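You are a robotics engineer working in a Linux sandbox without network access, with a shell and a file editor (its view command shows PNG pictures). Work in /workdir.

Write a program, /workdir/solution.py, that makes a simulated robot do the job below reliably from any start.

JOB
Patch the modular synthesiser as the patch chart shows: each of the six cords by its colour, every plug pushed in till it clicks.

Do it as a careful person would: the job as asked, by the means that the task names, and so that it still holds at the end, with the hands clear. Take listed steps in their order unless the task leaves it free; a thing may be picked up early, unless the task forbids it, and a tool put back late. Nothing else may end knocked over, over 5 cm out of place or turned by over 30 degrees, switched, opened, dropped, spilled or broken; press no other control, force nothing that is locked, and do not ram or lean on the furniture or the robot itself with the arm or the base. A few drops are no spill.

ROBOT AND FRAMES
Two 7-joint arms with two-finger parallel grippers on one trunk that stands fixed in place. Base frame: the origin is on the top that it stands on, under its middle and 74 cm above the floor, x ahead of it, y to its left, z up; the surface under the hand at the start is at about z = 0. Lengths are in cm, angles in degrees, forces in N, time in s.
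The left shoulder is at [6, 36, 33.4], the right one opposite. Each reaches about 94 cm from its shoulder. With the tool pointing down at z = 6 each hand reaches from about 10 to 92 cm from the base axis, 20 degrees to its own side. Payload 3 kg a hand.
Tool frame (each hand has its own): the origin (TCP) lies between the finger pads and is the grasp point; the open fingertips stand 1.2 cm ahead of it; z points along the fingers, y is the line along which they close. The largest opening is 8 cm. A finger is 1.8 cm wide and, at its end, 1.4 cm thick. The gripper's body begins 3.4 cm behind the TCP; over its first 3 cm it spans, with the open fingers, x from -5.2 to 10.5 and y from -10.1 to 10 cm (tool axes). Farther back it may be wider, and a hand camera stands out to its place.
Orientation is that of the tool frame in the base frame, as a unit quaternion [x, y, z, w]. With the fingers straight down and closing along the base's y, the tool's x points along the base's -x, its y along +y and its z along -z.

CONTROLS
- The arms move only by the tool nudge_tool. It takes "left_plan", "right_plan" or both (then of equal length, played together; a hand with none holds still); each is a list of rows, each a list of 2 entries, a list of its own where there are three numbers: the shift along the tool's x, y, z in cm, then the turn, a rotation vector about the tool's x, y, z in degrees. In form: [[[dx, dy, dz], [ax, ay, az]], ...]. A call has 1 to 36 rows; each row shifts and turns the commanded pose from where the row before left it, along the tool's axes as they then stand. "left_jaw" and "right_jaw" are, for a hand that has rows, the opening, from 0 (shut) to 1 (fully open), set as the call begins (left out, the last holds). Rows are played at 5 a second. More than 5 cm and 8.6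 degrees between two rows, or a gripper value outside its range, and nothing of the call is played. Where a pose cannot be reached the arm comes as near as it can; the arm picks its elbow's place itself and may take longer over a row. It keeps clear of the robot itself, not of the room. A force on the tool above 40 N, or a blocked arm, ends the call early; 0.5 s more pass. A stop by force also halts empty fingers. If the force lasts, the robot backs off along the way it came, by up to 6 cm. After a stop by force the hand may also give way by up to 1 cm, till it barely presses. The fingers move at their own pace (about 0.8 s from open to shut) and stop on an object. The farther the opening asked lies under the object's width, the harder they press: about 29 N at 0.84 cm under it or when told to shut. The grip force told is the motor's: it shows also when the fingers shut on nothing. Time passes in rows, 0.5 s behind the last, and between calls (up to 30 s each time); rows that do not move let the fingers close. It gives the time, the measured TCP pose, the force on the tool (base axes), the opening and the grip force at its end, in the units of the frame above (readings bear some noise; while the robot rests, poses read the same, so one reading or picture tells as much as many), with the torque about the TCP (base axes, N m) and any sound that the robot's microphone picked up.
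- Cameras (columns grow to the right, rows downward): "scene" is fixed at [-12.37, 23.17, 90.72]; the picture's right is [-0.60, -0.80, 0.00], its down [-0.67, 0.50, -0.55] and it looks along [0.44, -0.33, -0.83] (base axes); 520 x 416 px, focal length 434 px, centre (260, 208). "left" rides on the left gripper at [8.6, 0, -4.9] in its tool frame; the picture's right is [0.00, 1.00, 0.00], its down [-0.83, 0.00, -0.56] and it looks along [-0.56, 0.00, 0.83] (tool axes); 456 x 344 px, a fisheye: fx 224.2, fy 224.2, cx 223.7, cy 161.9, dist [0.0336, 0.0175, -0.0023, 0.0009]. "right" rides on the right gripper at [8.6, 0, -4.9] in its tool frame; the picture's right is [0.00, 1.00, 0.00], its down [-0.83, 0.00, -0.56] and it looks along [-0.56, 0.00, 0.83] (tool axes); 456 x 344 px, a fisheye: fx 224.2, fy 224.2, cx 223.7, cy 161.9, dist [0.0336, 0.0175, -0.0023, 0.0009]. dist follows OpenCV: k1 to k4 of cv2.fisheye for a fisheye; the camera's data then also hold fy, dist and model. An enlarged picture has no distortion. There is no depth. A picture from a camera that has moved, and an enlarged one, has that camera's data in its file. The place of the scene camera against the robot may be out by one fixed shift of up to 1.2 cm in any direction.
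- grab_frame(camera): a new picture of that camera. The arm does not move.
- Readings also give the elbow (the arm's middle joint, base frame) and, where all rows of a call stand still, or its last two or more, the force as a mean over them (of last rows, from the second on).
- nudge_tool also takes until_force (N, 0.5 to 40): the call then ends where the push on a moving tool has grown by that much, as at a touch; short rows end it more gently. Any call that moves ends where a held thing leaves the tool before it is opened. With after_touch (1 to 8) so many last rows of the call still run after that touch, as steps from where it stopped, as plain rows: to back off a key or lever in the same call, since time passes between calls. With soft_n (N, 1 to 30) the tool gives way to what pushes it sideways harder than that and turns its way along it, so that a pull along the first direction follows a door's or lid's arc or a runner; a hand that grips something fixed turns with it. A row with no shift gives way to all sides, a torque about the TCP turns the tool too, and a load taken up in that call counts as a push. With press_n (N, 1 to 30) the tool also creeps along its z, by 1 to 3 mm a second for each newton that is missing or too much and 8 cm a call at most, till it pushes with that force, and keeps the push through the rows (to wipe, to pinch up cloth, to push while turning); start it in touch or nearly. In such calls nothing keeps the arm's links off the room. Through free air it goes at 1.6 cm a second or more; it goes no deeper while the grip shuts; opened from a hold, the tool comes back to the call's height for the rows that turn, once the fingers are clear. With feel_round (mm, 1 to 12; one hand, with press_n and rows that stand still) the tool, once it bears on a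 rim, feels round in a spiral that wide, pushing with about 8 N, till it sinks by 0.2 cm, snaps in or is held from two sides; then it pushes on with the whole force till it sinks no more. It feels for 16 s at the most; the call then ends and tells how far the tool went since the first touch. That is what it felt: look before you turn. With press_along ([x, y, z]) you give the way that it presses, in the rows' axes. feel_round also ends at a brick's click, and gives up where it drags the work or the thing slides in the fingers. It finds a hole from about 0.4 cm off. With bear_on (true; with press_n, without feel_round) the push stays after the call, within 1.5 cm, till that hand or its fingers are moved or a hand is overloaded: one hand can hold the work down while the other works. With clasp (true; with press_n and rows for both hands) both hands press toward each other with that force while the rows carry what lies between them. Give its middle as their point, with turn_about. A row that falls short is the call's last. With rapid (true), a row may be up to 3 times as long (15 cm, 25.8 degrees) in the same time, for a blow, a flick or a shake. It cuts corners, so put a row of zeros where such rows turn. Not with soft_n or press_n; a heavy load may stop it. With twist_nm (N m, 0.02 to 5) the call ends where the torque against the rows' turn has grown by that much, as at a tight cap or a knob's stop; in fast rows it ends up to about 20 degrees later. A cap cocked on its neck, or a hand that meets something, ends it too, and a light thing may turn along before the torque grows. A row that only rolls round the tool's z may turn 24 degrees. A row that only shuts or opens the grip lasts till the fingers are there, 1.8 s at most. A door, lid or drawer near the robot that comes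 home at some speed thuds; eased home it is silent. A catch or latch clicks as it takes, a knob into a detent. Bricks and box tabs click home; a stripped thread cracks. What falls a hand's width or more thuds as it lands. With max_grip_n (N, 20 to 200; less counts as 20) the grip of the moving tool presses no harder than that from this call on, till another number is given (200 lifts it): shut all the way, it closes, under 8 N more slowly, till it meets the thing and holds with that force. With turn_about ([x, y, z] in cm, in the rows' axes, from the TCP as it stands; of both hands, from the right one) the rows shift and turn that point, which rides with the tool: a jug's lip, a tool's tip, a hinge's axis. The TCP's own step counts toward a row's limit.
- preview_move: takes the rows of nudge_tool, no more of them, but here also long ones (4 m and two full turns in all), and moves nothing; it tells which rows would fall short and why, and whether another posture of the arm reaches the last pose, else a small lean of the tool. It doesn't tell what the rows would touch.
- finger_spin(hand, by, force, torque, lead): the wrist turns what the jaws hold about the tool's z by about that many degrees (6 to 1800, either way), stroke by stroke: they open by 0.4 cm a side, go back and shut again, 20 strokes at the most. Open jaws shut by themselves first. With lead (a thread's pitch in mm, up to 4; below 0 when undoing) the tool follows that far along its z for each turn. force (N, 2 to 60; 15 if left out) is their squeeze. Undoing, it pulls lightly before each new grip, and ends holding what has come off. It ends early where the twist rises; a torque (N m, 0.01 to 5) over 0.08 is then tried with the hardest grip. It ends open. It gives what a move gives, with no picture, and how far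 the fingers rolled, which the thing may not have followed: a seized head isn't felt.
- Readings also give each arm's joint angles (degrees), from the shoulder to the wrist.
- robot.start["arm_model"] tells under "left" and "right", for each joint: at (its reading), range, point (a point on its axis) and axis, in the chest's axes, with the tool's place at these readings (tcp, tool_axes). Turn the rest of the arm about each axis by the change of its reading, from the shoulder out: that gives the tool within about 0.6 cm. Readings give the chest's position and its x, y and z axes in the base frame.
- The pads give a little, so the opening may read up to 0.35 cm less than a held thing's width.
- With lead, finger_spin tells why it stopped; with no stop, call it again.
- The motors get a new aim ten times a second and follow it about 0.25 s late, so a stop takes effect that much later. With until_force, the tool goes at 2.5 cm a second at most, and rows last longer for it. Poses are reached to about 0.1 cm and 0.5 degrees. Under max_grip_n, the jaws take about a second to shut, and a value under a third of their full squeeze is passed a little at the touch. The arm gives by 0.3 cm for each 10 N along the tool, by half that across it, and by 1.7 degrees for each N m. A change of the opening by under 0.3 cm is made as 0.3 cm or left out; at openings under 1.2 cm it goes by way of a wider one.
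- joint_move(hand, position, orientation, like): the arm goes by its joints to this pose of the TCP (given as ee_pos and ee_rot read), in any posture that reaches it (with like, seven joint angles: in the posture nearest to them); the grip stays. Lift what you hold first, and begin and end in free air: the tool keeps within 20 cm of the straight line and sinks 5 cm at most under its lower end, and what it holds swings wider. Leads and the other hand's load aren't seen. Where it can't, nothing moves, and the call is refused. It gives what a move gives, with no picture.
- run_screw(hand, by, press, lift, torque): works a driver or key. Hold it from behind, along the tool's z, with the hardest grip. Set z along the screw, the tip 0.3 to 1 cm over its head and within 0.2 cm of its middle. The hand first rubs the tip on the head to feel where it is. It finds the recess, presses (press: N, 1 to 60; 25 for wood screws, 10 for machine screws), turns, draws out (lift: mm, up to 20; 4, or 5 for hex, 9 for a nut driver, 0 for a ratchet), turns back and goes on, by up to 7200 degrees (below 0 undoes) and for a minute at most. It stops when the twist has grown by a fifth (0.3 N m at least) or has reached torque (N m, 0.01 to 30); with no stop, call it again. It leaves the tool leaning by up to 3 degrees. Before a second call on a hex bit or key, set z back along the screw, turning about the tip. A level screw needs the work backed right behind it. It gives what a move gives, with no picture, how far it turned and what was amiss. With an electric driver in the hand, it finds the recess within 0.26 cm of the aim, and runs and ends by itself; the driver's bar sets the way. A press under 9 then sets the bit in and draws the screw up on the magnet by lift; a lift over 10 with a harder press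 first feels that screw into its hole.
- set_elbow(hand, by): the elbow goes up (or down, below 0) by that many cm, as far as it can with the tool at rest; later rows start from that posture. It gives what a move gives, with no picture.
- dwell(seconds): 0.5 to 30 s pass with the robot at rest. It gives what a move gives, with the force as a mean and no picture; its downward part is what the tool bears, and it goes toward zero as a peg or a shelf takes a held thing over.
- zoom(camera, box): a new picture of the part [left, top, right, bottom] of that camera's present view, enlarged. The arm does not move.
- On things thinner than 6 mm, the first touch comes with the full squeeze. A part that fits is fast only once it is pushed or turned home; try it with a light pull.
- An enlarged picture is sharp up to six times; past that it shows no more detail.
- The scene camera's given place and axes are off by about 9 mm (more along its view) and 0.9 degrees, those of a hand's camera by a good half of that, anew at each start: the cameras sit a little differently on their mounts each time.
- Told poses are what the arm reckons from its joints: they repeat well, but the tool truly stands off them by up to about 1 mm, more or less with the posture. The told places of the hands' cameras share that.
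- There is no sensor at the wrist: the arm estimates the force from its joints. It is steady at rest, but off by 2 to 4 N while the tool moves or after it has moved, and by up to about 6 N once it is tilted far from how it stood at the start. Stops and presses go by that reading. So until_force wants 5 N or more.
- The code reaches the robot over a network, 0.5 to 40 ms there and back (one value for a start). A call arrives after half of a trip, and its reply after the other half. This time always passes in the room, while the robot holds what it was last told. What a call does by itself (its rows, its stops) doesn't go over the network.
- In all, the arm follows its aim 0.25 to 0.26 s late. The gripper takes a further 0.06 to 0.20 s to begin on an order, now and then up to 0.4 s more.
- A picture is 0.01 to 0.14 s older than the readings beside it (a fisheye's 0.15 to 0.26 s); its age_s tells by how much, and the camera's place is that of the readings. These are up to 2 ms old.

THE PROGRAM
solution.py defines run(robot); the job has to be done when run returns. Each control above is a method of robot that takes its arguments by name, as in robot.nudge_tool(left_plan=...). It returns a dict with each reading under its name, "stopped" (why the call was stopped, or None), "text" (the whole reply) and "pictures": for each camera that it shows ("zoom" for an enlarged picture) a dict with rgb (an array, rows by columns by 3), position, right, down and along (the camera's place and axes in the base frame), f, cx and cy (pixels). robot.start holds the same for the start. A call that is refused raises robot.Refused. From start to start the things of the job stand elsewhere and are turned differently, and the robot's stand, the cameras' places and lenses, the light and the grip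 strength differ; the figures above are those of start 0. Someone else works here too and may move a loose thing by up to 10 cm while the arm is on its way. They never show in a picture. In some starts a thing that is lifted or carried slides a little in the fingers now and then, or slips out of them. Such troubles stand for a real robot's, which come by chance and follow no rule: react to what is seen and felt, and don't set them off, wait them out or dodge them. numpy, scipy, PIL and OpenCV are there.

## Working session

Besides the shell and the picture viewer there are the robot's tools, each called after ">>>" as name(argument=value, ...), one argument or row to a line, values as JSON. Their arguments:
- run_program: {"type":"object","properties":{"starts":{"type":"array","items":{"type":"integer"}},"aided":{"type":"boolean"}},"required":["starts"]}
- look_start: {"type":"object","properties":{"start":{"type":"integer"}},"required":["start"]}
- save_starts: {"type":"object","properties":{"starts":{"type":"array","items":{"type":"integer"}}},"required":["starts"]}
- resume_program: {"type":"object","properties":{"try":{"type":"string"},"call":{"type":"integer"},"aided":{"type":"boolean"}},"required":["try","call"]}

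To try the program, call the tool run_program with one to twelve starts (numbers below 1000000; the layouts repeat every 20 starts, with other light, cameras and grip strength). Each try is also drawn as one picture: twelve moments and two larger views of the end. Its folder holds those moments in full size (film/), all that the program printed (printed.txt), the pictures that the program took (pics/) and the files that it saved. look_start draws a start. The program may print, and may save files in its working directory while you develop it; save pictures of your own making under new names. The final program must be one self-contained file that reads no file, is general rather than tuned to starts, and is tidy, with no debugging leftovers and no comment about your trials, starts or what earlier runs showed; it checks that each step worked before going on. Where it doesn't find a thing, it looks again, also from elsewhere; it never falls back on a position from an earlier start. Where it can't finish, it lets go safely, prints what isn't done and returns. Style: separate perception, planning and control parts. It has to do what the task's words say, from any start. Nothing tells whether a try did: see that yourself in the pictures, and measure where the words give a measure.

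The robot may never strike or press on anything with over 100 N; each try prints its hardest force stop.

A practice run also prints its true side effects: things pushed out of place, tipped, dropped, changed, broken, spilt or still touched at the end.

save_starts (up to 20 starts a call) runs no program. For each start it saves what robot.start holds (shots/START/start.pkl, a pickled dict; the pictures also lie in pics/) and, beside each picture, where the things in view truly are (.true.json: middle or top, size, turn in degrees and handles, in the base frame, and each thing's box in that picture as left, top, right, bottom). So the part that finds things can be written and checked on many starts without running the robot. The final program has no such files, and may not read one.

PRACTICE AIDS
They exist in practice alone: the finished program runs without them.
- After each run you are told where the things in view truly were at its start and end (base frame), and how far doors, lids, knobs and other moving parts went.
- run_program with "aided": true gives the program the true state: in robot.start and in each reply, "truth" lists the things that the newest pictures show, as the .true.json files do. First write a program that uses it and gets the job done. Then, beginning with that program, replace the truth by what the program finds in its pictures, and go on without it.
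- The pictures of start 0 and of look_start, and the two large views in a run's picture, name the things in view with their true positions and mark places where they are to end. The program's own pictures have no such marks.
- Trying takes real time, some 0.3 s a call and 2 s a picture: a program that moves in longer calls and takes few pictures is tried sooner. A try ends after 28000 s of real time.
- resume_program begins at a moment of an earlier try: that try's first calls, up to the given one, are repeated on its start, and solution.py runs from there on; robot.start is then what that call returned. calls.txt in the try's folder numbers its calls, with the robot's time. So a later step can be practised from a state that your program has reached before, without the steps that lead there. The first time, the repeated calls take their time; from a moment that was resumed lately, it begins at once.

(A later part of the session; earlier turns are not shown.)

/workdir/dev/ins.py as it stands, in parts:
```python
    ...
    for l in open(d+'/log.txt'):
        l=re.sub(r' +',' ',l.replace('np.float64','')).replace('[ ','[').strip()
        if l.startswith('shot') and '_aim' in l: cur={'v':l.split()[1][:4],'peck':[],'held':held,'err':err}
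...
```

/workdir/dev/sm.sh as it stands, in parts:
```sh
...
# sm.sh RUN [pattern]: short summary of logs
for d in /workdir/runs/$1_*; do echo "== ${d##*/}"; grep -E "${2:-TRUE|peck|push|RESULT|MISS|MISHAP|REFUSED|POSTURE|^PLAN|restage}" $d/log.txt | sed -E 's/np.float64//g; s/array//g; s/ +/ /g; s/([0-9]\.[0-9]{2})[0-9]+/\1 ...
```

>>> run_program(
  starts=[120,121,122,123,124,125,126,127,128,129,130,131],
  aided=false,
)

```text
start 120: the program ran to its end; ended at 1767 s after 955 calls; force stops 2, the hardest at 49 N; side effects: none; picture: runs/027_start120/film.png
truly, at the start (base frame, cm): red patch cord middle [12.3, 18.1, 0.2]; red patch plug middle [13.5, 7.2, 0.6], turned -163.0 degrees; red patch plug middle [17.3, 8.4, 0.6], turned -163.0 degrees; yellow patch cord middle [28.3, 24.0, 0.2]; yellow patch plug middle [26.6, 13.2, 0.6], turned 1.0 degrees; yellow patch plug middle [30.6, 13.2, 0.6], turned 1.0 degrees; blue patch cord middle [42.5, 25.3, 0.2]; blue patch plug middle [42.3, 14.3, 0.6], turned -171.0 degrees; blue patch plug middle [46.2, 14.9, 0.6], turned 9.0 degrees; green patch cord middle [14.7, -54.8, 0.2]; green patch plug middle [18.1, -44.4, 0.6], turned 172.0 degrees; orange patch cord middle [26.2, -58.0, 0.2]; orange patch plug middle [23.8, -47.2, 0.6], turned 2.0 degrees; orange patch plug middle [27.8, -47.1, 0.6], turned 2.0 degrees; purple patch cord middle [36.6, -54.1, 0.2]; purple patch plug middle [39.9, -43.6, 0.6], turned -28.0 degrees
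truly, at the end (base frame, cm): red patch cord middle [38.4, -0.8, 7.5]; red patch plug middle [32.3, -5.1, 6.3], turned 153.0 degrees; red patch plug middle [32.3, 1.7, 6.3], turned -137.0 degrees; yellow patch cord middle [35.2, -2.8, 9.1]; yellow patch plug middle [32.3, -11.9, 6.2], turned -172.0 degrees; yellow patch plug middle [28.5, -1.7, 6.2], turned -154.0 degrees; blue patch cord middle [34.0, -16.2, 10.5]; blue patch plug middle [28.5, -6.8, 6.3], turned -146.0 degrees; blue patch plug middle [28.5, -27.2, 6.2], turned -121.0 degrees; green patch cord middle [37.2, -27.1, 8.6]; green patch plug middle [32.3, -22.1, 6.2], turned -10.0 degrees; green patch plug middle [32.3, -25.5, 6.2], turned -55.0 degrees; orange patch cord middle [37.2, -34.1, 8.1]; orange patch plug middle [32.3, -28.9, 6.2], turned -28.0 degrees; orange patch plug middle [32.3, -32.3, 6.3], turned -42.0 degrees; purple patch cord middle [32.6, -24.0, 11.3]
All six cords are patched.

start 121: the program ran to its end; ended at 1924 s after 1001 calls; force stops 1, the hardest at 53 N; side effects: none; picture: runs/027_start121/film.png
truly, at the start (base frame, cm): red patch cord middle [13.0, 7.8, 0.2]; red patch plug middle [14.6, -3.1, 0.6], turned -161.0 degrees; red patch plug middle [18.4, -1.8, 0.6], turned -161.0 degrees; yellow patch cord middle [30.2, 20.1, 0.2]; yellow patch plug middle [25.4, 10.2, 0.6], turned -16.0 degrees; yellow patch plug middle [29.2, 9.1, 0.6], turned -16.0 degrees; blue patch cord middle [37.8, 16.8, 0.2]; blue patch plug middle [39.1, 5.9, 0.6], turned -162.0 degrees; blue patch plug middle [42.9, 7.1, 0.6], turned 17.0 degrees; green patch cord middle [9.2, -57.5, 0.2]; green patch plug middle [10.2, -46.5, 0.6], turned -16.0 degrees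; green patch plug middle [14.0, -47.6, 0.6], turned 165.0 degrees; orange patch cord middle [28.8, -52.3, 0.2]; orange patch plug middle [22.9, -43.0, 0.6], turned 22.0 degrees; orange patch plug middle [26.6, -41.5, 0.6], turned 22.0 degrees; purple patch cord middle [39.1, -56.3, 0.2]
truly, at the end (base frame, cm): red patch cord middle [33.2, -0.5, 8.6]; red patch plug middle [27.3, -5.1, 6.3], turned 0.0 degrees; red patch plug middle [27.3, 1.7, 6.2], turned -1.0 degrees; yellow patch cord middle [31.1, -4.3, 8.7]; yellow patch plug middle [23.5, -1.7, 6.2], turned -138.0 degrees; yellow patch plug middle [27.3, -11.9, 6.2], turned -41.0 degrees; blue patch cord middle [28.1, -16.8, 9.6]; blue patch plug middle [23.5, -27.2, 6.2], turned 165.0 degrees; blue patch plug middle [23.5, -6.8, 6.3], turned -119.0 degrees; green patch cord middle [31.8, -27.0, 8.0]; green patch plug middle [27.3, -22.1, 6.2], turned -52.0 degrees; green patch plug middle [27.3, -25.5, 6.3], turned -161.0 degrees; orange patch cord middle [29.4, -27.0, 11.2]; orange patch plug middle [27.3, -32.3, 6.3], turned -108.0 degrees; orange patch plug middle [27.3, -28.9, 6.2], turned -136.0 degrees; purple patch cord middle [28.4, -23.9, 11.1]
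All six cords are patched.

start 122: the program ran to its end; ended at 1947 s after 999 calls; force stops 2, the hardest at 40 N; side effects: none; picture: runs/027_start122/film.png
truly, at the start (base frame, cm): red patch cord middle [27.3, 44.2, 0.2]; red patch plug middle [20.5, 35.6, 0.6], turned 154.0 degrees; red patch plug middle [24.0, 33.7, 0.6], turned 154.0 degrees; yellow patch cord middle [32.0, 55.2, 0.3]; yellow patch plug middle [28.6, 44.7, 0.6], turned -43.0 degrees; yellow patch plug middle [32.6, 44.2, 0.6], turned -8.0 degrees; blue patch cord middle [49.6, 42.6, 0.2]; blue patch plug middle [47.3, 31.8, 0.6], turned 179.0 degrees; blue patch plug middle [51.3, 31.7, 0.6], turned -2.0 degrees; green patch cord middle [9.5, -18.6, 0.2]; green patch plug middle [14.2, -8.6, 0.6], turned -36.0 degrees; green patch plug middle [17.5, -11.0, 0.6], turned 144.0 degrees; orange patch cord middle [27.8, -24.4, 0.2]; orange patch plug middle [29.8, -13.5, 0.6], turned -22.0 degrees; orange patch plug middle [33.6, -15.0, 0.6], turned -21.0 degrees; purple patch cord middle [49.5, -20.9, 0.2]
truly, at the end (base frame, cm): red patch cord middle [36.7, 29.6, 8.0]; red patch plug middle [32.3, 24.9, 6.3], turned 122.0 degrees; red patch plug middle [32.3, 31.7, 6.2], turned -115.0 degrees; yellow patch cord middle [35.6, 25.3, 9.8]; yellow patch plug middle [32.3, 18.1, 6.2], turned 151.0 degrees; yellow patch plug middle [28.5, 28.3, 6.2], turned -145.0 degrees; blue patch cord middle [32.4, 14.6, 9.9]; blue patch plug middle [28.5, 23.2, 6.3], turned 140.0 degrees; blue patch plug middle [28.5, 2.8, 6.2], turned -21.0 degrees; green patch cord middle [36.8, 10.2, 8.1]; green patch plug middle [32.3, 7.9, 6.2], turned 87.0 degrees; green patch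 plug middle [32.3, 4.5, 6.2], turned -33.0 degrees; orange patch cord middle [37.6, -4.0, 8.9]; orange patch plug middle [32.3, 1.1, 6.2], turned -33.0 degrees; orange patch plug middle [32.3, -2.3, 6.2], turned 170.0 degrees; purple patch cord middle [33.6, 6.4, 9.6]
All six cords are patched.

start 123: the program ran to its end; ended at 2246 s after 1125 calls; force stops 1, the hardest at 40 N; side effects: none; picture: runs/027_start123/film.png
truly, at the start (base frame, cm): red patch cord middle [8.7, 9.7, 0.2]; red patch plug middle [11.5, -0.9, 0.6], turned -154.0 degrees; red patch plug middle [15.1, 0.8, 0.6], turned -155.0 degrees; yellow patch cord middle [22.1, 20.2, 0.2]; yellow patch plug middle [23.0, 9.2, 0.6], turned 15.0 degrees; yellow patch plug middle [26.9, 10.3, 0.6], turned 15.0 degrees; blue patch cord middle [37.9, 23.0, 0.2]; blue patch plug middle [40.7, 12.3, 0.6], turned -155.0 degrees; blue patch plug middle [44.3, 14.0, 0.6], turned 25.0 degrees; green patch cord middle [19.5, -54.7, 0.2]; green patch plug middle [19.4, -43.7, 0.6], turned -10.0 degrees; green patch plug middle [23.4, -44.4, 0.6], turned 170.0 degrees; orange patch cord middle [26.7, -52.8, 0.2]; orange patch plug middle [27.2, -41.8, 0.6], turned -13.0 degrees; orange patch plug middle [31.1, -42.7, 0.6], turned -13.0 degrees; purple patch cord middle [43.8, -59.0, 0.2]
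truly, at the end (base frame, cm): red patch cord middle [38.3, -0.6, 10.0]; red patch plug middle [32.3, -5.1, 6.3], turned 140.0 degrees; red patch plug middle [32.3, 1.7, 6.3], turned -96.0 degrees; yellow patch cord middle [28.8, -7.3, 8.4]; yellow patch plug middle [28.5, -1.7, 6.3], turned -138.0 degrees; yellow patch plug middle [32.3, -11.9, 6.2], turned -5.0 degrees; blue patch cord middle [33.2, -16.4, 9.4]; blue patch plug middle [28.5, -27.2, 6.2], turned 167.0 degrees; blue patch plug middle [28.5, -6.8, 6.2], turned -133.0 degrees; green patch cord middle [37.1, -27.7, 8.9]; green patch plug middle [32.3, -25.5, 6.2], turned 100.0 degrees; green patch plug middle [32.3, -22.1, 6.3], turned -8.0 degrees; orange patch cord middle [31.9, -33.8, 7.8]; orange patch plug middle [32.3, -28.9, 6.3], turned 34.0 degrees; orange patch plug middle [32.3, -32.3, 6.2], turned -48.0 degrees; purple patch cord middle [32.4, -23.9, 11.2]
All six cords are patched.

start 124: the program ran to its end; ended at 1887 s after 988 calls; force stops 3, the hardest at 42 N; side effects: none; picture: runs/027_start124/film.png
truly, at the start (base frame, cm): red patch cord middle [12.9, 17.5, 0.2]; red patch plug middle [13.5, 6.5, 0.6], turned -166.0 degrees; red patch plug middle [17.4, 7.4, 0.6], turned -166.0 degrees; yellow patch cord middle [33.9, 25.7, 0.2]; yellow patch plug middle [28.6, 16.1, 0.6], turned -19.0 degrees; yellow patch plug middle [32.4, 14.8, 0.6], turned -19.0 degrees; blue patch cord middle [43.5, 19.9, 0.2]; blue patch plug middle [45.7, 9.1, 0.6], turned -158.0 degrees; blue patch plug middle [49.4, 10.6, 0.6], turned 22.0 degrees; green patch cord middle [19.3, -58.3, 0.3]; green patch plug middle [16.0, -48.3, 0.6], turned -1.0 degrees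; green patch plug middle [20.9, -46.9, 0.6], turned -105.0 degrees; orange patch cord middle [21.8, -53.8, 0.2]; orange patch plug middle [25.5, -43.4, 0.6], turned 151.0 degrees; orange patch plug middle [29.0, -45.3, 0.6], turned -27.0 degrees; purple patch cord middle [40.9, -55.4, 0.2]
truly, at the end (base frame, cm): red patch cord middle [39.0, -0.6, 9.5]; red patch plug middle [32.3, 1.7, 6.3], turned 139.0 degrees; red patch plug middle [32.3, -5.1, 6.3], turned -142.0 degrees; yellow patch cord middle [36.0, -5.3, 9.9]; yellow patch plug middle [32.3, -11.9, 6.3], turned 162.0 degrees; yellow patch plug middle [28.5, -1.7, 6.3], turned -148.0 degrees; blue patch cord middle [33.4, -16.8, 10.0]; blue patch plug middle [28.5, -27.2, 6.2], turned 171.0 degrees; blue patch plug middle [28.5, -6.8, 6.3], turned -148.0 degrees; green patch cord middle [37.6, -26.9, 9.4]; green patch plug middle [32.3, -22.1, 6.3], turned 3.0 degrees; green patch plug middle [32.3, -25.5, 6.2], turned -53.0 degrees; orange patch cord middle [37.9, -29.8, 9.1]; orange patch plug middle [32.3, -32.3, 6.2], turned -63.0 degrees; orange patch plug middle [32.3, -28.9, 6.2], turned -153.0 degrees; purple patch cord middle [32.5, -23.7, 11.1]
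All six cords are patched.

start 125: the program ran to its end; ended at 1755 s after 965 calls; force stops 1, the hardest at 40 N; side effects: none; picture: runs/027_start125/film.png
truly, at the start (base frame, cm): red patch cord middle [19.0, 19.0, 0.2]; red patch plug middle [18.2, 8.0, 0.6], turned -173.0 degrees; red patch plug middle [22.1, 8.5, 0.6], turned -174.0 degrees; yellow patch cord middle [26.5, 20.6, 0.2]; yellow patch plug middle [26.0, 9.6, 0.6], turned 8.0 degrees; yellow patch plug middle [29.9, 10.1, 0.6], turned 7.0 degrees; blue patch cord middle [46.2, 23.8, 0.2]; blue patch plug middle [46.6, 12.8, 0.6], turned -167.0 degrees; blue patch plug middle [50.5, 13.7, 0.6], turned 12.0 degrees; green patch cord middle [21.2, -52.5, 0.2]; green patch plug middle [12.9, -45.4, 0.6], turned 39.0 degrees; green patch plug middle [16.0, -42.8, 0.6], turned -140.0 degrees; orange patch cord middle [26.8, -54.9, 0.4]; orange patch plug middle [29.7, -44.3, 0.6], turned 157.0 degrees; orange patch plug middle [33.3, -46.0, 0.6], turned 155.0 degrees; purple patch cord middle [39.9, -59.6, 0.2]
truly, at the end (base frame, cm): red patch cord middle [37.5, 1.2, 7.9]; red patch plug middle [32.3, 1.7, 6.3], turned -135.0 degrees; red patch plug middle [32.3, -5.1, 6.2], turned -59.0 degrees; yellow patch cord middle [35.9, -3.7, 8.3]; yellow patch plug middle [28.5, -1.7, 6.3], turned -151.0 degrees; yellow patch plug middle [32.3, -11.9, 6.2], turned -59.0 degrees; blue patch cord middle [31.3, -17.0, 8.6]; blue patch plug middle [28.5, -6.8, 6.2], turned -138.0 degrees; blue patch plug middle [28.5, -27.2, 6.2], turned -22.0 degrees; green patch cord middle [35.0, -27.8, 7.6]; green patch plug middle [32.3, -25.5, 6.2], turned 131.0 degrees; green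 patch plug middle [32.3, -22.1, 6.2], turned -173.0 degrees; orange patch cord middle [37.6, -33.7, 7.8]; orange patch plug middle [32.3, -32.3, 6.2], turned 8.0 degrees; orange patch plug middle [32.3, -28.9, 6.2], turned -76.0 degrees; purple patch cord middle [33.2, -23.6, 10.6]
All six cords are patched.

start 126: the program ran to its end; ended at 2527 s after 1319 calls; force stops 7, the hardest at 64 N; side effects: none; picture: runs/027_start126/film.png
truly, at the start (base frame, cm): red patch cord middle [23.0, 30.1, 0.2]; red patch plug middle [22.2, 19.2, 0.6], turned -173.0 degrees; red patch plug middle [26.1, 19.6, 0.6], turned -174.0 degrees; yellow patch cord middle [34.2, 30.5, 0.2]; yellow patch plug middle [30.5, 20.4, 0.6], turned -15.0 degrees; yellow patch plug middle [34.2, 19.3, 0.6], turned 172.0 degrees; blue patch cord middle [38.8, 33.1, 0.4]; blue patch plug middle [43.1, 22.9, 0.6], turned 28.0 degrees; blue patch plug middle [46.0, 25.1, 0.6], turned 32.0 degrees; green patch cord middle [22.5, -36.0, 0.2]; green patch plug middle [19.9, -25.3, 0.6], turned 3.0 degrees; green patch plug middle [23.9, -25.1, 0.6], turned -176.0 degrees; orange patch cord middle [31.1, -45.6, 0.2]; orange patch plug middle [28.0, -35.1, 0.6], turned 6.0 degrees; orange patch plug middle [32.0, -34.6, 0.6], turned 6.0 degrees; purple patch cord middle [44.3, -49.2, 0.2]
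truly, at the end (base frame, cm): red patch cord middle [38.3, 7.0, 8.2]; red patch plug middle [32.3, 11.7, 6.3], turned 93.0 degrees; red patch plug middle [32.3, 4.9, 6.3], turned 120.0 degrees; yellow patch cord middle [30.1, -1.1, 7.8]; yellow patch plug middle [28.5, 8.3, 6.2], turned -138.0 degrees; yellow patch plug middle [32.3, -1.9, 6.3], turned -9.0 degrees; blue patch cord middle [33.1, -5.8, 7.4]; blue patch plug middle [28.5, 3.2, 6.2], turned -121.0 degrees; blue patch plug middle [28.5, -17.2, 6.3], turned -119.0 degrees; green patch cord middle [22.0, 58.5, -7.6]; green patch plug middle [21.3, 58.8, -20.9], turned 22.0 degrees; green patch plug middle [20.1, 53.5, 0.6], turned 74.0 degrees; orange patch cord middle [38.1, -22.1, 8.8]; orange patch plug middle [32.3, -22.3, 6.2], turned -80.0 degrees; orange patch plug middle [32.3, -18.9, 6.3], turned 171.0 degrees; purple patch cord middle [32.6, -12.7, 8.5]
Not patched: green

start 127: the program ran to its end; ended at 4192 s after 1859 calls; force stops 3, the hardest at 49 N; side effects: none; picture: runs/027_start127/film.png
truly, at the start (base frame, cm): red patch cord middle [22.8, 29.8, 0.2]; red patch plug middle [16.7, 20.6, 0.6], turned 157.0 degrees; red patch plug middle [20.3, 19.0, 0.6], turned 157.0 degrees; yellow patch cord middle [37.1, 33.1, 0.2]; yellow patch plug middle [30.3, 24.5, 0.6], turned -28.0 degrees; yellow patch plug middle [33.8, 22.6, 0.6], turned -29.0 degrees; blue patch cord middle [49.4, 26.8, 0.2]; blue patch plug middle [45.0, 16.8, 0.6], turned 167.0 degrees; blue patch plug middle [48.9, 15.8, 0.6], turned -14.0 degrees; green patch cord middle [27.0, -41.0, 0.4]; green patch plug middle [20.0, -32.5, 0.6], turned -151.0 degrees; green patch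 plug middle [23.5, -30.6, 0.6], turned -154.0 degrees; orange patch cord middle [29.5, -45.5, 0.6]; orange patch plug middle [30.1, -34.1, 0.6], turned -19.0 degrees; orange patch plug middle [33.9, -35.9, 0.6], turned -14.0 degrees; purple patch cord middle [35.4, -44.1, 0.2]
truly, at the end (base frame, cm): red patch cord middle [37.4, 8.7, 8.2]; red patch plug middle [32.3, 11.7, 6.2], turned 74.0 degrees; red patch plug middle [32.3, 4.9, 6.2], turned 40.0 degrees; yellow patch cord middle [35.5, 3.9, 10.0]; yellow patch plug middle [32.3, -1.9, 6.3], turned -148.0 degrees; yellow patch plug middle [28.5, 8.3, 6.2], turned 166.0 degrees; blue patch cord middle [28.4, -6.4, 7.5]; blue patch plug middle [28.5, 3.2, 6.2], turned -155.0 degrees; blue patch plug middle [28.5, -17.2, 6.2], turned 136.0 degrees; green patch cord middle [35.9, -16.1, 7.4]; green patch plug middle [32.3, -15.5, 6.2], turned 96.0 degrees; green patch plug middle [32.3, -12.1, 6.3], turned 135.0 degrees; orange patch cord middle [34.8, -22.5, 8.2]; orange patch plug middle [32.3, -22.3, 6.4], turned 87.0 degrees; orange patch plug middle [32.3, -18.9, 6.3], turned 27.0 degrees; purple patch cord middle [32.5, -15.3, 9.1]
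All six cords are patched.

start 128: the program ran to its end; ended at 2081 s after 1070 calls; force stops 3, the hardest at 72 N; side effects: none; picture: runs/027_start128/film.png
truly, at the start (base frame, cm): red patch cord middle [10.6, 16.3, 0.2]; red patch plug middle [9.9, 5.3, 0.6], turned -172.0 degrees; red patch plug middle [13.9, 5.8, 0.6], turned -173.0 degrees; yellow patch cord middle [21.7, 14.4, 0.2]; yellow patch plug middle [20.3, 3.5, 0.6], turned 3.0 degrees; yellow patch plug middle [24.3, 3.7, 0.6], turned 2.0 degrees; blue patch cord middle [41.3, 23.5, 0.2]; blue patch plug middle [39.1, 12.7, 0.6], turned 179.0 degrees; blue patch plug middle [43.1, 12.6, 0.6], turned -1.0 degrees; green patch cord middle [21.4, -53.1, 0.4]; green patch plug middle [16.0, -43.4, 0.6], turned 16.0 degrees; green patch plug middle [20.0, -42.4, 0.6], turned 17.0 degrees; orange patch cord middle [24.9, -53.5, 0.3]; orange patch plug middle [26.0, -42.4, 0.6], turned 164.0 degrees; orange patch plug middle [29.7, -43.6, 0.6], turned 165.0 degrees; purple patch cord middle [52.5, -46.3, 0.2]
truly, at the end (base frame, cm): red patch cord middle [37.7, -2.8, 8.3]; red patch plug middle [32.3, -5.1, 6.3], turned 97.0 degrees; red patch plug middle [32.3, 1.7, 6.2], turned 65.0 degrees; yellow patch cord middle [33.7, -10.3, 8.7]; yellow patch plug middle [32.3, -11.9, 6.2], turned 157.0 degrees; yellow patch plug middle [28.5, -1.7, 6.2], turned -142.0 degrees; blue patch cord middle [34.0, -16.6, 9.7]; blue patch plug middle [28.5, -6.8, 6.3], turned -131.0 degrees; blue patch plug middle [28.5, -27.2, 6.3], turned -122.0 degrees; green patch cord middle [37.5, -27.3, 8.6]; green patch plug middle [32.3, -22.1, 6.3], turned -52.0 degrees; green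 patch plug middle [32.3, -25.5, 6.3], turned -33.0 degrees; orange patch cord middle [38.1, -30.8, 8.3]; orange patch plug middle [32.3, -32.3, 6.2], turned -63.0 degrees; orange patch plug middle [32.3, -28.9, 6.3], turned -160.0 degrees; purple patch cord middle [33.2, -24.4, 11.3]
All six cords are patched.

start 129: the program ran to its end; ended at 1956 s after 1022 calls; force stops 1, the hardest at 53 N; side effects: none; picture: runs/027_start129/film.png
truly, at the start (base frame, cm): red patch cord middle [23.0, 19.9, 0.2]; red patch plug middle [17.7, 10.2, 0.6], turned 162.0 degrees; red patch plug middle [21.5, 9.0, 0.6], turned 162.0 degrees; yellow patch cord middle [30.7, 20.1, 0.2]; yellow patch plug middle [28.0, 9.4, 0.6], turned -4.0 degrees; yellow patch plug middle [32.0, 9.1, 0.6], turned -5.0 degrees; blue patch cord middle [49.5, 16.2, 0.2]; blue patch plug middle [42.6, 7.6, 0.6], turned 152.0 degrees; blue patch plug middle [46.1, 5.7, 0.6], turned -29.0 degrees; green patch cord middle [20.0, -54.4, 0.2]; green patch plug middle [12.3, -46.5, 0.6], turned 34.0 degrees; green patch plug middle [15.6, -44.3, 0.6], turned -146.0 degrees; orange patch cord middle [23.4, -46.2, 0.2]; orange patch plug middle [17.8, -36.7, 0.6], turned 20.0 degrees; orange patch plug middle [21.5, -35.3, 0.6], turned 20.0 degrees; purple patch cord middle [51.3, -52.1, 0.2]
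truly, at the end (base frame, cm): red patch cord middle [38.2, 0.1, 8.1]; red patch plug middle [32.3, 1.7, 6.2], turned 159.0 degrees; red patch plug middle [32.3, -5.1, 6.2], turned -146.0 degrees; yellow patch cord middle [36.2, -4.1, 7.8]; yellow patch plug middle [28.5, -1.7, 6.2], turned -162.0 degrees; yellow patch plug middle [32.3, -11.9, 6.2], turned -62.0 degrees; blue patch cord middle [26.8, -16.7, 7.9]; blue patch plug middle [28.5, -27.2, 6.2], turned -178.0 degrees; blue patch plug middle [28.5, -6.8, 6.2], turned 109.0 degrees; green patch cord middle [33.6, -29.0, 8.4]; green patch plug middle [32.3, -25.5, 6.2], turned 134.0 degrees; green patch plug middle [32.3, -22.1, 6.2], turned 141.0 degrees; orange patch cord middle [38.2, -32.6, 8.7]; orange patch plug middle [32.3, -32.3, 6.2], turned -39.0 degrees; orange patch plug middle [32.3, -28.9, 6.3], turned -139.0 degrees; purple patch cord middle [32.6, -23.9, 10.8]
All six cords are patched.

start 130: the program ran to its end; ended at 2150 s after 1081 calls; force stops 1, the hardest at 40 N; side effects: none; picture: runs/027_start130/film.png
truly, at the start (base frame, cm): red patch cord middle [5.4, 16.9, 0.2]; red patch plug middle [8.2, 6.3, 0.6], turned -154.0 degrees; red patch plug middle [11.8, 8.0, 0.6], turned -155.0 degrees; yellow patch cord middle [33.4, 22.0, 0.2]; yellow patch plug middle [30.8, 11.3, 0.6], turned -4.0 degrees; yellow patch plug middle [34.8, 11.0, 0.6], turned -4.0 degrees; blue patch cord middle [47.1, 17.1, 0.2]; blue patch plug middle [46.4, 6.1, 0.6], turned -173.0 degrees; blue patch plug middle [50.4, 6.6, 0.6], turned 7.0 degrees; green patch cord middle [20.0, -51.8, 0.2]; green patch plug middle [22.0, -41.0, 0.6], turned -21.0 degrees;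 green patch plug middle [25.8, -42.4, 0.6], turned 159.0 degrees; orange patch cord middle [32.2, -55.4, 0.2]; orange patch plug middle [30.0, -44.6, 0.6], turned 0.0 degrees; orange patch plug middle [34.0, -44.5, 0.6], turned 1.0 degrees; purple patch cord middle [41.5, -52.9, 0.2]
truly, at the end (base frame, cm): red patch cord middle [38.6, -0.6, 6.9]; red patch plug middle [32.3, 1.7, 6.2], turned 160.0 degrees; red patch plug middle [32.3, -5.1, 6.2], turned -164.0 degrees; yellow patch cord middle [33.9, -5.4, 8.7]; yellow patch plug middle [32.3, -11.9, 6.2], turned 52.0 degrees; yellow patch plug middle [28.5, -1.7, 6.2], turned 173.0 degrees; blue patch cord middle [29.9, -18.1, 8.3]; blue patch plug middle [28.5, -27.2, 6.2], turned 173.0 degrees; blue patch plug middle [28.5, -6.8, 6.2], turned -166.0 degrees; green patch cord middle [37.8, -25.9, 8.7]; green patch plug middle [32.3, -22.1, 6.2], turned 50.0 degrees; green patch plug middle [32.3, -25.5, 6.2], turned 110.0 degrees; orange patch cord middle [35.5, -36.0, 10.1]; orange patch plug middle [32.3, -28.9, 6.3], turned 54.0 degrees; orange patch plug middle [32.3, -32.3, 6.2], turned -118.0 degrees; purple patch cord middle [33.3, -23.7, 11.2]
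All six cords are patched.

start 131: the program ran to its end; ended at 2024 s after 1074 calls; force stops 0; side effects: none; picture: runs/027_start131/film.png
truly, at the start (base frame, cm): red patch cord middle [26.2, 20.9, 0.2]; red patch plug middle [20.4, 11.5, 0.6], turned -45.0 degrees; red patch plug middle [24.1, 10.0, 0.6], turned -22.0 degrees; yellow patch cord middle [29.5, 28.6, 0.4]; yellow patch plug middle [29.1, 17.6, 0.6], turned -96.0 degrees; yellow patch plug middle [33.0, 18.3, 0.6], turned -171.0 degrees; blue patch cord middle [35.1, 29.2, 0.8]; blue patch plug middle [40.2, 19.2, 0.6], turned 24.0 degrees; blue patch plug middle [42.6, 22.7, 0.6], turned 50.0 degrees; green patch cord middle [18.9, -39.6, 0.3]; green patch plug middle [16.6, -28.9, 0.6], turned -179.0 degrees; green patch plug middle [20.6, -28.8, 0.6], turned -179.0 degrees; orange patch cord middle [19.1, -49.6, 0.2]; orange patch plug middle [19.7, -38.6, 0.6], turned -14.0 degrees; orange patch plug middle [23.6, -39.5, 0.6], turned -14.0 degrees; purple patch cord middle [44.7, -49.4, 0.2]
truly, at the end (base frame, cm): red patch cord middle [37.6, 6.1, 6.9]; red patch plug middle [32.3, 6.7, 6.2], turned -119.0 degrees; red patch plug middle [32.3, -0.1, 6.2], turned -110.0 degrees; yellow patch cord middle [35.9, -0.6, 8.5]; yellow patch plug middle [32.3, -6.9, 6.2], turned -156.0 degrees; yellow patch plug middle [28.5, 3.3, 6.2], turned -161.0 degrees; blue patch cord middle [31.8, -10.7, 8.5]; blue patch plug middle [28.5, -1.8, 6.3], turned 30.0 degrees; blue patch plug middle [28.5, -22.2, 6.3], turned 29.0 degrees; green patch cord middle [37.1, -22.1, 8.0]; green patch plug middle [32.3, -17.1, 6.2], turned -15.0 degrees; green patch plug middle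 [32.3, -20.5, 6.2], turned -94.0 degrees; orange patch cord middle [34.4, -30.1, 7.9]; orange patch plug middle [32.3, -27.3, 6.2], turned -10.0 degrees; orange patch plug middle [32.3, -23.9, 6.2], turned 36.0 degrees; purple patch cord middle [32.8, -18.6, 11.0]
All six cords are patched.
```

```bash
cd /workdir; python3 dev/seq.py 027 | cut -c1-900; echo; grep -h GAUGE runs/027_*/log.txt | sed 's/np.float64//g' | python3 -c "
import sys,re,numpy as np
P=[];n=0
for l in sys.stdin:
    pr=eval(l[l.index('['):]); n+=1
    if 'True' in l: print(l.strip())
    P+=pr
P=np.array(P); print(n)
for a in np.arange(-.3,.45,.05):
    k=(P[:,0]>=a)&(P[:,0]<a+.05); print(round(a,2),k.sum(),(P[k,1]>.92).sum(),np.round(np.percentile(P[k,1],[0,50,100]),2) if k.any() else '')
"
```

```text
120 (Rc0/5) gR0+ gR1+ (Rb1/1) oR2+ (Rb301/0) oR2+ rR2 <49N>+ rR4+ yR2+ yR3+ bR1+ bR1+ pR2+ pR2 <40N>+ CHECK0.84
121 (Rc1/4) gR0/9/0+ gR3+ (Rc0/3) oR0+ (Rb3/4) oR3+ (Rc4/8) (Rb301/1) rR0+ rR1+ yR2+ yR3+ (Lb300/1) bR1+ bR3 R+ (Rb1/2) pR1/2/3+ pR2 <53N>+ CHECK0.87
122 (Lb2/2) gL0 <40N>+ gL2+ (Lb1/1) oR2+ oR3+ !Lftcncc (Lc1/7) rL4+ rL1+ (Lb2/2) yL1+ yL1+ (Lc1/7) <40N> ~thud bL3+ bL1+ T pR3+ pL4+ CHECK0.71
123 (Rc1/3) gR1 !tpko3 gR1+ gR1+ (Rb1/2) (Rb1/2) oR1+ (Rb3/2) oR1+ (Lb303/4) rR3 <40N>+ rR2+ yR2+ yR3+ bR1+ bR3+ pR2--+ pR1+ CHECK0.64
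124 (Rc1/2) gR0+ gR1 <40N>+ (Rc0/2) oR0 R+ (Rb2/2) oR2 <40N>+ rR2+ rL2+ yR2+ yR3 <42N>+ bR2+ bR3+ (Rb1/1) pR1+ (Rb2/2) pR2+ CHECK0.75
125 (Rc0/3) gR0/7/0+ gR1+ (Rb2/2) oR1+ oR2+ rR1+ rR3+ yR2 <40N>+ yR1+ (Lb1/1) bR1+ bR3+ pR2+ pR1+ CHECK0.69
126 (Lc305/9) (Lb1/4) gR1/5/0 !~ gR4/5/0 !~ (Rb3/6) !~ !nhcti (Lb302/6) !~ (Lb301/2) !~ gL1/7/2 <56N>+ (Lb4/7) oR4/7/0+ oR3+ (Rb4/4) rR4 <43N>+ rR1 <59N>+ (Rb2/8) yR3+ yL3 <46N>+ bR1+ bR1 <44N>+ pR2 R+ pR1 <64N> <40N>+ CHECK0.62 (Lb303/7) gL2 !tlhfs (Rb303/1) gR3- !tlhhl UNP ~pop (Rb1/2) ~thud, thud !~ (Lb551/2) !tfcos (Ls555/6) !tfcos !nhcti !nhcti !nhcti CHECK0.59 !nhcti !Lftcncc !nhcti !nhcti CHECK0.64
127 (Lc3/8) ~thud gR3+ (Rb551/7) (Lb301/4) (Rb551/1) !~ (Lb302/4) !idnll (Rb555/1) UNP ~pop (Rb1/4) !~ !Lftcncc (Lb552/7) ~thud (Rc1/8) oR1 !iledn oR1+ (Lb1/7) oR4+ T T T (Rc304/9) rR0/6/1 <49N>+ (Rb3/5) rR4 <40N>+ yR2 !iledn yR0 <40N>+ (Lb551/2) yR1+ bR2+ bR1+ (Rs1/1) !tfcos (Ls303/6) !tfcos (Rc1/9) pR3+ pL3+ CHECK0.72{'KEYS PITCH'} gR2 !iledn gR0 !iledn gR1+ UNP ~pop gL3 !tfcos gR3 !iledn gR1+ gR1 !tpko3 ~thud (Lb551/2) gR1+ CHECK0.74
128 (Rs1/1) gR0+ gR2 <40N>+ (Rb552/1) oR0+ oR1+ (Lb552/1) rR1 <72N>+ rL3 <65N>+ (Rc1/2) yR0+ yR2--+ (Rb1/1) bR0+ bR1+ (Rb1/1) pR2+ pR1+ CHECK0.73
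129 (Rc0/1) gR0+ gR2+ (Rc0/2) oR0+ oR1+ (Rb2/2) rR2+ rR3 <53N>+ yR2+ yR1+ bR3 !tpko1 bR1+ bR2+ pR0+ pR1+ CHECK0.76
130 (Rc1/2) gR0/6/0 !iledn gR0/6/0 !iledn gR0/6/0+ gR2+ (Rb0/3) oR4 R+ oR2+ (Rb551/1) rR2+ rR2+ (Lb1/3) yL1+ yR2+ (Lb1/1) <40N> bR1+ bR3+ pR3+ pR1+ CHECK0.77
131 (Rc302/1) !siitw (Rc302/2) !siitw (Rc304/2) gR8 !siitw (Rb1/3) (Rb302/3) gR5+ gR1+ (Rb0/2) oR1+ oR2+ (Rb301/1) rR3+ rR1+ yR2+ (Rb1/0) yR2+ bR2+ bR2+ pR2+ pR1+ CHECK0.65

143
-0.3 8 8 [1.01 1.04 1.08]
-0.25 7 7 [1.01 1.06 1.08]
-0.2 21 21 [1.   1.06 1.09]
-0.15 38 38 [0.97 1.04 1.08]
-0.1 28 28 [1.01 1.06 1.08]
-0.05 8 8 [0.99 1.02 1.06]
-0.0 0 0 
0.05 1 0 [0.92 0.92 0.92]
0.1 11 0 [0.58 0.64 0.67]
0.15 84 0 [0.57 0.62 0.69]
0.2 88 0 [0.57 0.62 0.88]
0.25 27 0 [0.57 0.62 0.65]
0.3 1 0 [0.61 0.61 0.61]
0.35 0 0 
0.4 1 0 [0.56 0.56 0.56]
```

```bash
cd /workdir; for d in runs/027_*; do grep -n -B1 "passed its limit" $d/log.txt | grep -v MISHAP | sed "s/^/${d: -3} /" | sed -E 's/ q \[[^]]*\]//; s/stopped in row//; s/the force on the tool passed its//; s/  +/ /g' | cut -c1-170; done | head -90
```

```text
120 640- t=898.1 nudge_tool left p [32.25 1.65 8.93] F [-0.4 1.9 1.5] w 1.93 
120 641: t=899.1 nudge_tool left p [32.27 1.64 9.13] F [-0.1 0.4 1.2] w 0.62 1 (left hand): limit at 49 N (the readings are from after the stop); the commanded pose is no
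120 --
120 1281- t=1727.0 nudge_tool left p [ 28.39 -13.58 8.96] F [-0.7 1. -0.7] w 1.9 ['stops so far: 1, the hardest at 49 N']
120 1282: t=1727.9 nudge_tool left p [ 28.37 -13.64 9.16] F [-0.6 -1. -1.3] w 0.62 1 (left hand): limit at 40 N (the readings are from after the stop); the commanded pose
121 1338- t=1881.4 nudge_tool left p [ 23.45 -13.62 8.98] F [-1.3 -0.5 1.2] w 1.87 
121 1339: t=1882.4 nudge_tool left p [ 23.47 -13.64 9.16] F [-1.7 0.8 1.8] w 0.62 1 (left hand): limit at 53 N (the readings are from after the stop); the commanded pose 
122 182- t=237.6 nudge_tool right p [32.34 4.42 8.88] F [ 0.8 -0.8 -1.2] w 1.91 
122 183: t=238.4 nudge_tool right p [32.4 4.47 9.16] F [-1.1 -1.8 1.9] w 0.65 1 (right hand): limit at 40 N (the readings are from after the stop); the commanded pose is 
122 --
122 961- t=1361.8 nudge_tool left p [47.47 38.97 1.24] F [-0.4 -0.5 0.3] w 2.48 ['stops so far: 1, the hardest at 40 N']
122 962: t=1362.8 nudge_tool left p [47.46 38.98 1.26] F [-0.8 -0.6 -0.9] w 0.36 1 (left hand): limit at 40 N (the readings are from after the stop); the commanded pose i
123 793- t=1226.0 nudge_tool left p [32.33 1.7 9.04] F [0.8 0.5 0.4] w 1.91 
123 794: t=1227.0 nudge_tool left p [32.4 1.8 9.13] F [-0.5 1. 0.7] w 0.64 1 (left hand): limit at 40 N (the readings are from after the stop); the commanded pose is now 
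124 262- t=351.6 nudge_tool left p [ 32.28 -22.15 8.87] F [-0.8 1. -1.4] w 1.91 
124 263: t=352.6 nudge_tool left p [ 32.32 -22.16 9.15] F [-0.2 1.3 0.7] w 0.61 1 (left hand): limit at 40 N (the readings are from after the stop); the commanded pose is
124 --
124 505- t=724.1 nudge_tool left p [ 32.24 -28.82 8.79] F [ 0.3 2. -1.4] w 1.91 ['stops so far: 1, the hardest at 40 N']
124 506: t=725.1 nudge_tool left p [ 32.29 -28.87 9.12] F [ 1. 2.9 -0.5] w 0.61 2 (left hand): limit at 40 N (the readings are from after the stop); the commanded pose is
124 --
124 885- t=1199.2 nudge_tool left p [ 32.31 -11.97 8.85] F [1.5 0.3 1.6] w 1.91 ['stops so far: 2, the hardest at 40 N']
124 886: t=1200.2 nudge_tool left p [ 32.33 -11.95 9.16] F [1. 1.8 2.1] w 0.61 2 (left hand): limit at 42 N (the readings are from after the stop); the commanded pose is 
125 800- t=1058.5 nudge_tool left p [28.53 -1.58 8.98] F [0.2 0.3 1. ] w 1.93 
125 801: t=1059.5 nudge_tool left p [28.55 -1.63 9.11] F [0.2 0.6 5.2] w 0.88 1 (left hand): limit at 40 N (the readings are from after the stop); the commanded pose is n
126 429- t=544.9 nudge_tool right p [ 32.33 -15.61 8.95] F [ 1. 0.8 -0.3] w 1.89 
126 430: t=545.9 nudge_tool right p [ 32.3 -15.49 9.05] F [1. 0.5 0.5] w 0.62 1 (right hand): limit at 56 N (the readings are from after the stop); the commanded pose is 
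126 --
126 788- t=1060.5 nudge_tool left p [32.21 4.91 8.93] F [ 0.9 -0.7 -1.9] w 1.9 ['stops so far: 1, the hardest at 56 N']
126 789: t=1061.4 nudge_tool left p [32.25 4.84 9.17] F [ 1.3 -0.5 4.3] w 0.62 1 (left hand): limit at 43 N (the readings are from after the stop); the commanded pose is 
126 --
126 877- t=1171.0 nudge_tool left p [32.26 11.7 8.94] F [ 1.6 0. -1. ] w 1.92 ['stops so far: 2, the hardest at 56 N']
126 878: t=1171.9 nudge_tool left p [32.28 11.67 9.12] F [0.8 0. 0.9] w 0.62 1 (left hand): limit at 59 N (the readings are from after the stop); the commanded pose is no
126 --
126 1095- t=1476.9 nudge_tool right p [32.29 -1.94 8.95] F [0.9 0.8 0.1] w 1.92 ['stops so far: 3, the hardest at 59 N']
126 1096: t=1477.9 nudge_tool right p [32.33 -1.86 9.22] F [ 1.8 1.4 -0.1] w 0.61 1 (right hand): limit at 46 N (the readings are from after the stop); the commanded pose
126 --
126 1276- t=1716.8 nudge_tool left p [ 28.5 -17.19 8.91] F [ 2.2 -0.9 -3. ] w 1.9 ['stops so far: 4, the hardest at 59 N']
126 1277: t=1717.7 nudge_tool left p [ 28.52 -17.24 9.14] F [ 2.6 -0.9 -1.9] w 0.62 1 (left hand): limit at 44 N (the readings are from after the stop); the commanded pos
126 --
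126 1454- t=1946.5 nudge_tool left p [28.36 -3.63 8.97] F [ 1.7 -0.9 -0.5] w 1.9 ['stops so far: 5, the hardest at 59 N']
126 1455: t=1947.5 nudge_tool left p [28.34 -3.68 9.18] F [ 2.4 -1.2 -0.6] w 0.62 2 (left hand): limit at 64 N (the readings are from after the stop); the commanded pose 
126 --
126 1457- t=1950.0 nudge_tool left p [28.48 -3.7 8.95] F [ 3.4 -0.8 0.8] w 1.92 ['stops so far: 6, the hardest at 64 N']
126 1458: t=1951.0 nudge_tool left p [28.49 -3.65 9.14] F [ 1.6 -0.7 2.6] w 0.62 1 (left hand): limit at 40 N (the readings are from after the stop); the commanded pose i
127 936- t=1477.5 nudge_tool left p [32.4 11.61 8.94] F [0.6 1.7 0.2] w 1.91 
127 937: t=1478.5 nudge_tool left p [32.36 11.64 9.11] F [ 0.6 2.5 -0.6] w 0.63 1 (left hand): limit at 49 N (the readings are from after the stop); the commanded pose is
127 --
127 1055- t=1634.9 nudge_tool left p [32.24 4.83 8.9 ] F [ 1.5 1.8 -1.9] w 1.91 ['stops so far: 1, the hardest at 49 N']
127 1056: t=1635.8 nudge_tool left p [32.26 4.83 9.11] F [0.2 2.7 1.3] w 0.63 1 (left hand): limit at 40 N (the readings are from after the stop); the commanded pose is n
127 --
127 1240- t=1949.6 nudge_tool left p [32.29 -1.97 8.94] F [ 1.2 2.1 -0.2] w 1.91 ['stops so far: 2, the hardest at 49 N']
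127 1241: t=1950.5 nudge_tool left p [32.31 -1.94 9.15] F [1.1 3. 2.6] w 0.63 1 (left hand): limit at 40 N (the readings are from after the stop); the commanded pose is n
128 266- t=327.0 nudge_tool left p [ 32.4 -22.26 8.86] F [-1.5 0.6 1.3] w 1.91 
128 267: t=327.9 nudge_tool left p [ 32.43 -22.31 9.16] F [-0.6 1.3 1.8] w 0.62 1 (left hand): limit at 40 N (the readings are from after the stop); the commanded pose is
128 --
128 625- t=856.6 nudge_tool left p [32.38 1.8 8.9 ] F [-0.7 0.5 0.3] w 1.91 ['stops so far: 1, the hardest at 40 N']
128 626: t=857.6 nudge_tool left p [32.34 1.73 9.15] F [-0.3 0.2 0.5] w 0.62 1 (left hand): limit at 72 N (the readings are from after the stop); the commanded pose is no
128 --
128 716- t=960.8 nudge_tool right p [32.3 -5.13 8.93] F [-1.7 -0.3 0.5] w 1.91 ['stops so far: 2, the hardest at 72 N']
128 717: t=961.7 nudge_tool right p [32.31 -5.13 9.14] F [-0.3 0.5 3.2] w 0.62 2 (right hand): limit at 65 N (the readings are from after the stop); the commanded pose is
129 682- t=953.6 nudge_tool left p [32.49 1.87 8.86] F [-1. 0.4 -2.5] w 1.93 
129 683: t=954.7 nudge_tool left p [32.54 1.79 9.09] F [-2.5 1.6 -1.1] w 0.65 2 (left hand): limit at 53 N (the readings are from after the stop); the commanded pose is n
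130 1071- t=1582.2 nudge_tool left p [50.18 7. 3.28] F [-0.2 -1.2 0. ] w 2.53 
130 1072: t=1583.9 nudge_tool left p [50.28 6.62 1.62] F [-0.1 -1.1 -0.2] w 2.53 5 (left hand): limit at 40 N (the readings are from after the stop); the commanded pose i
```

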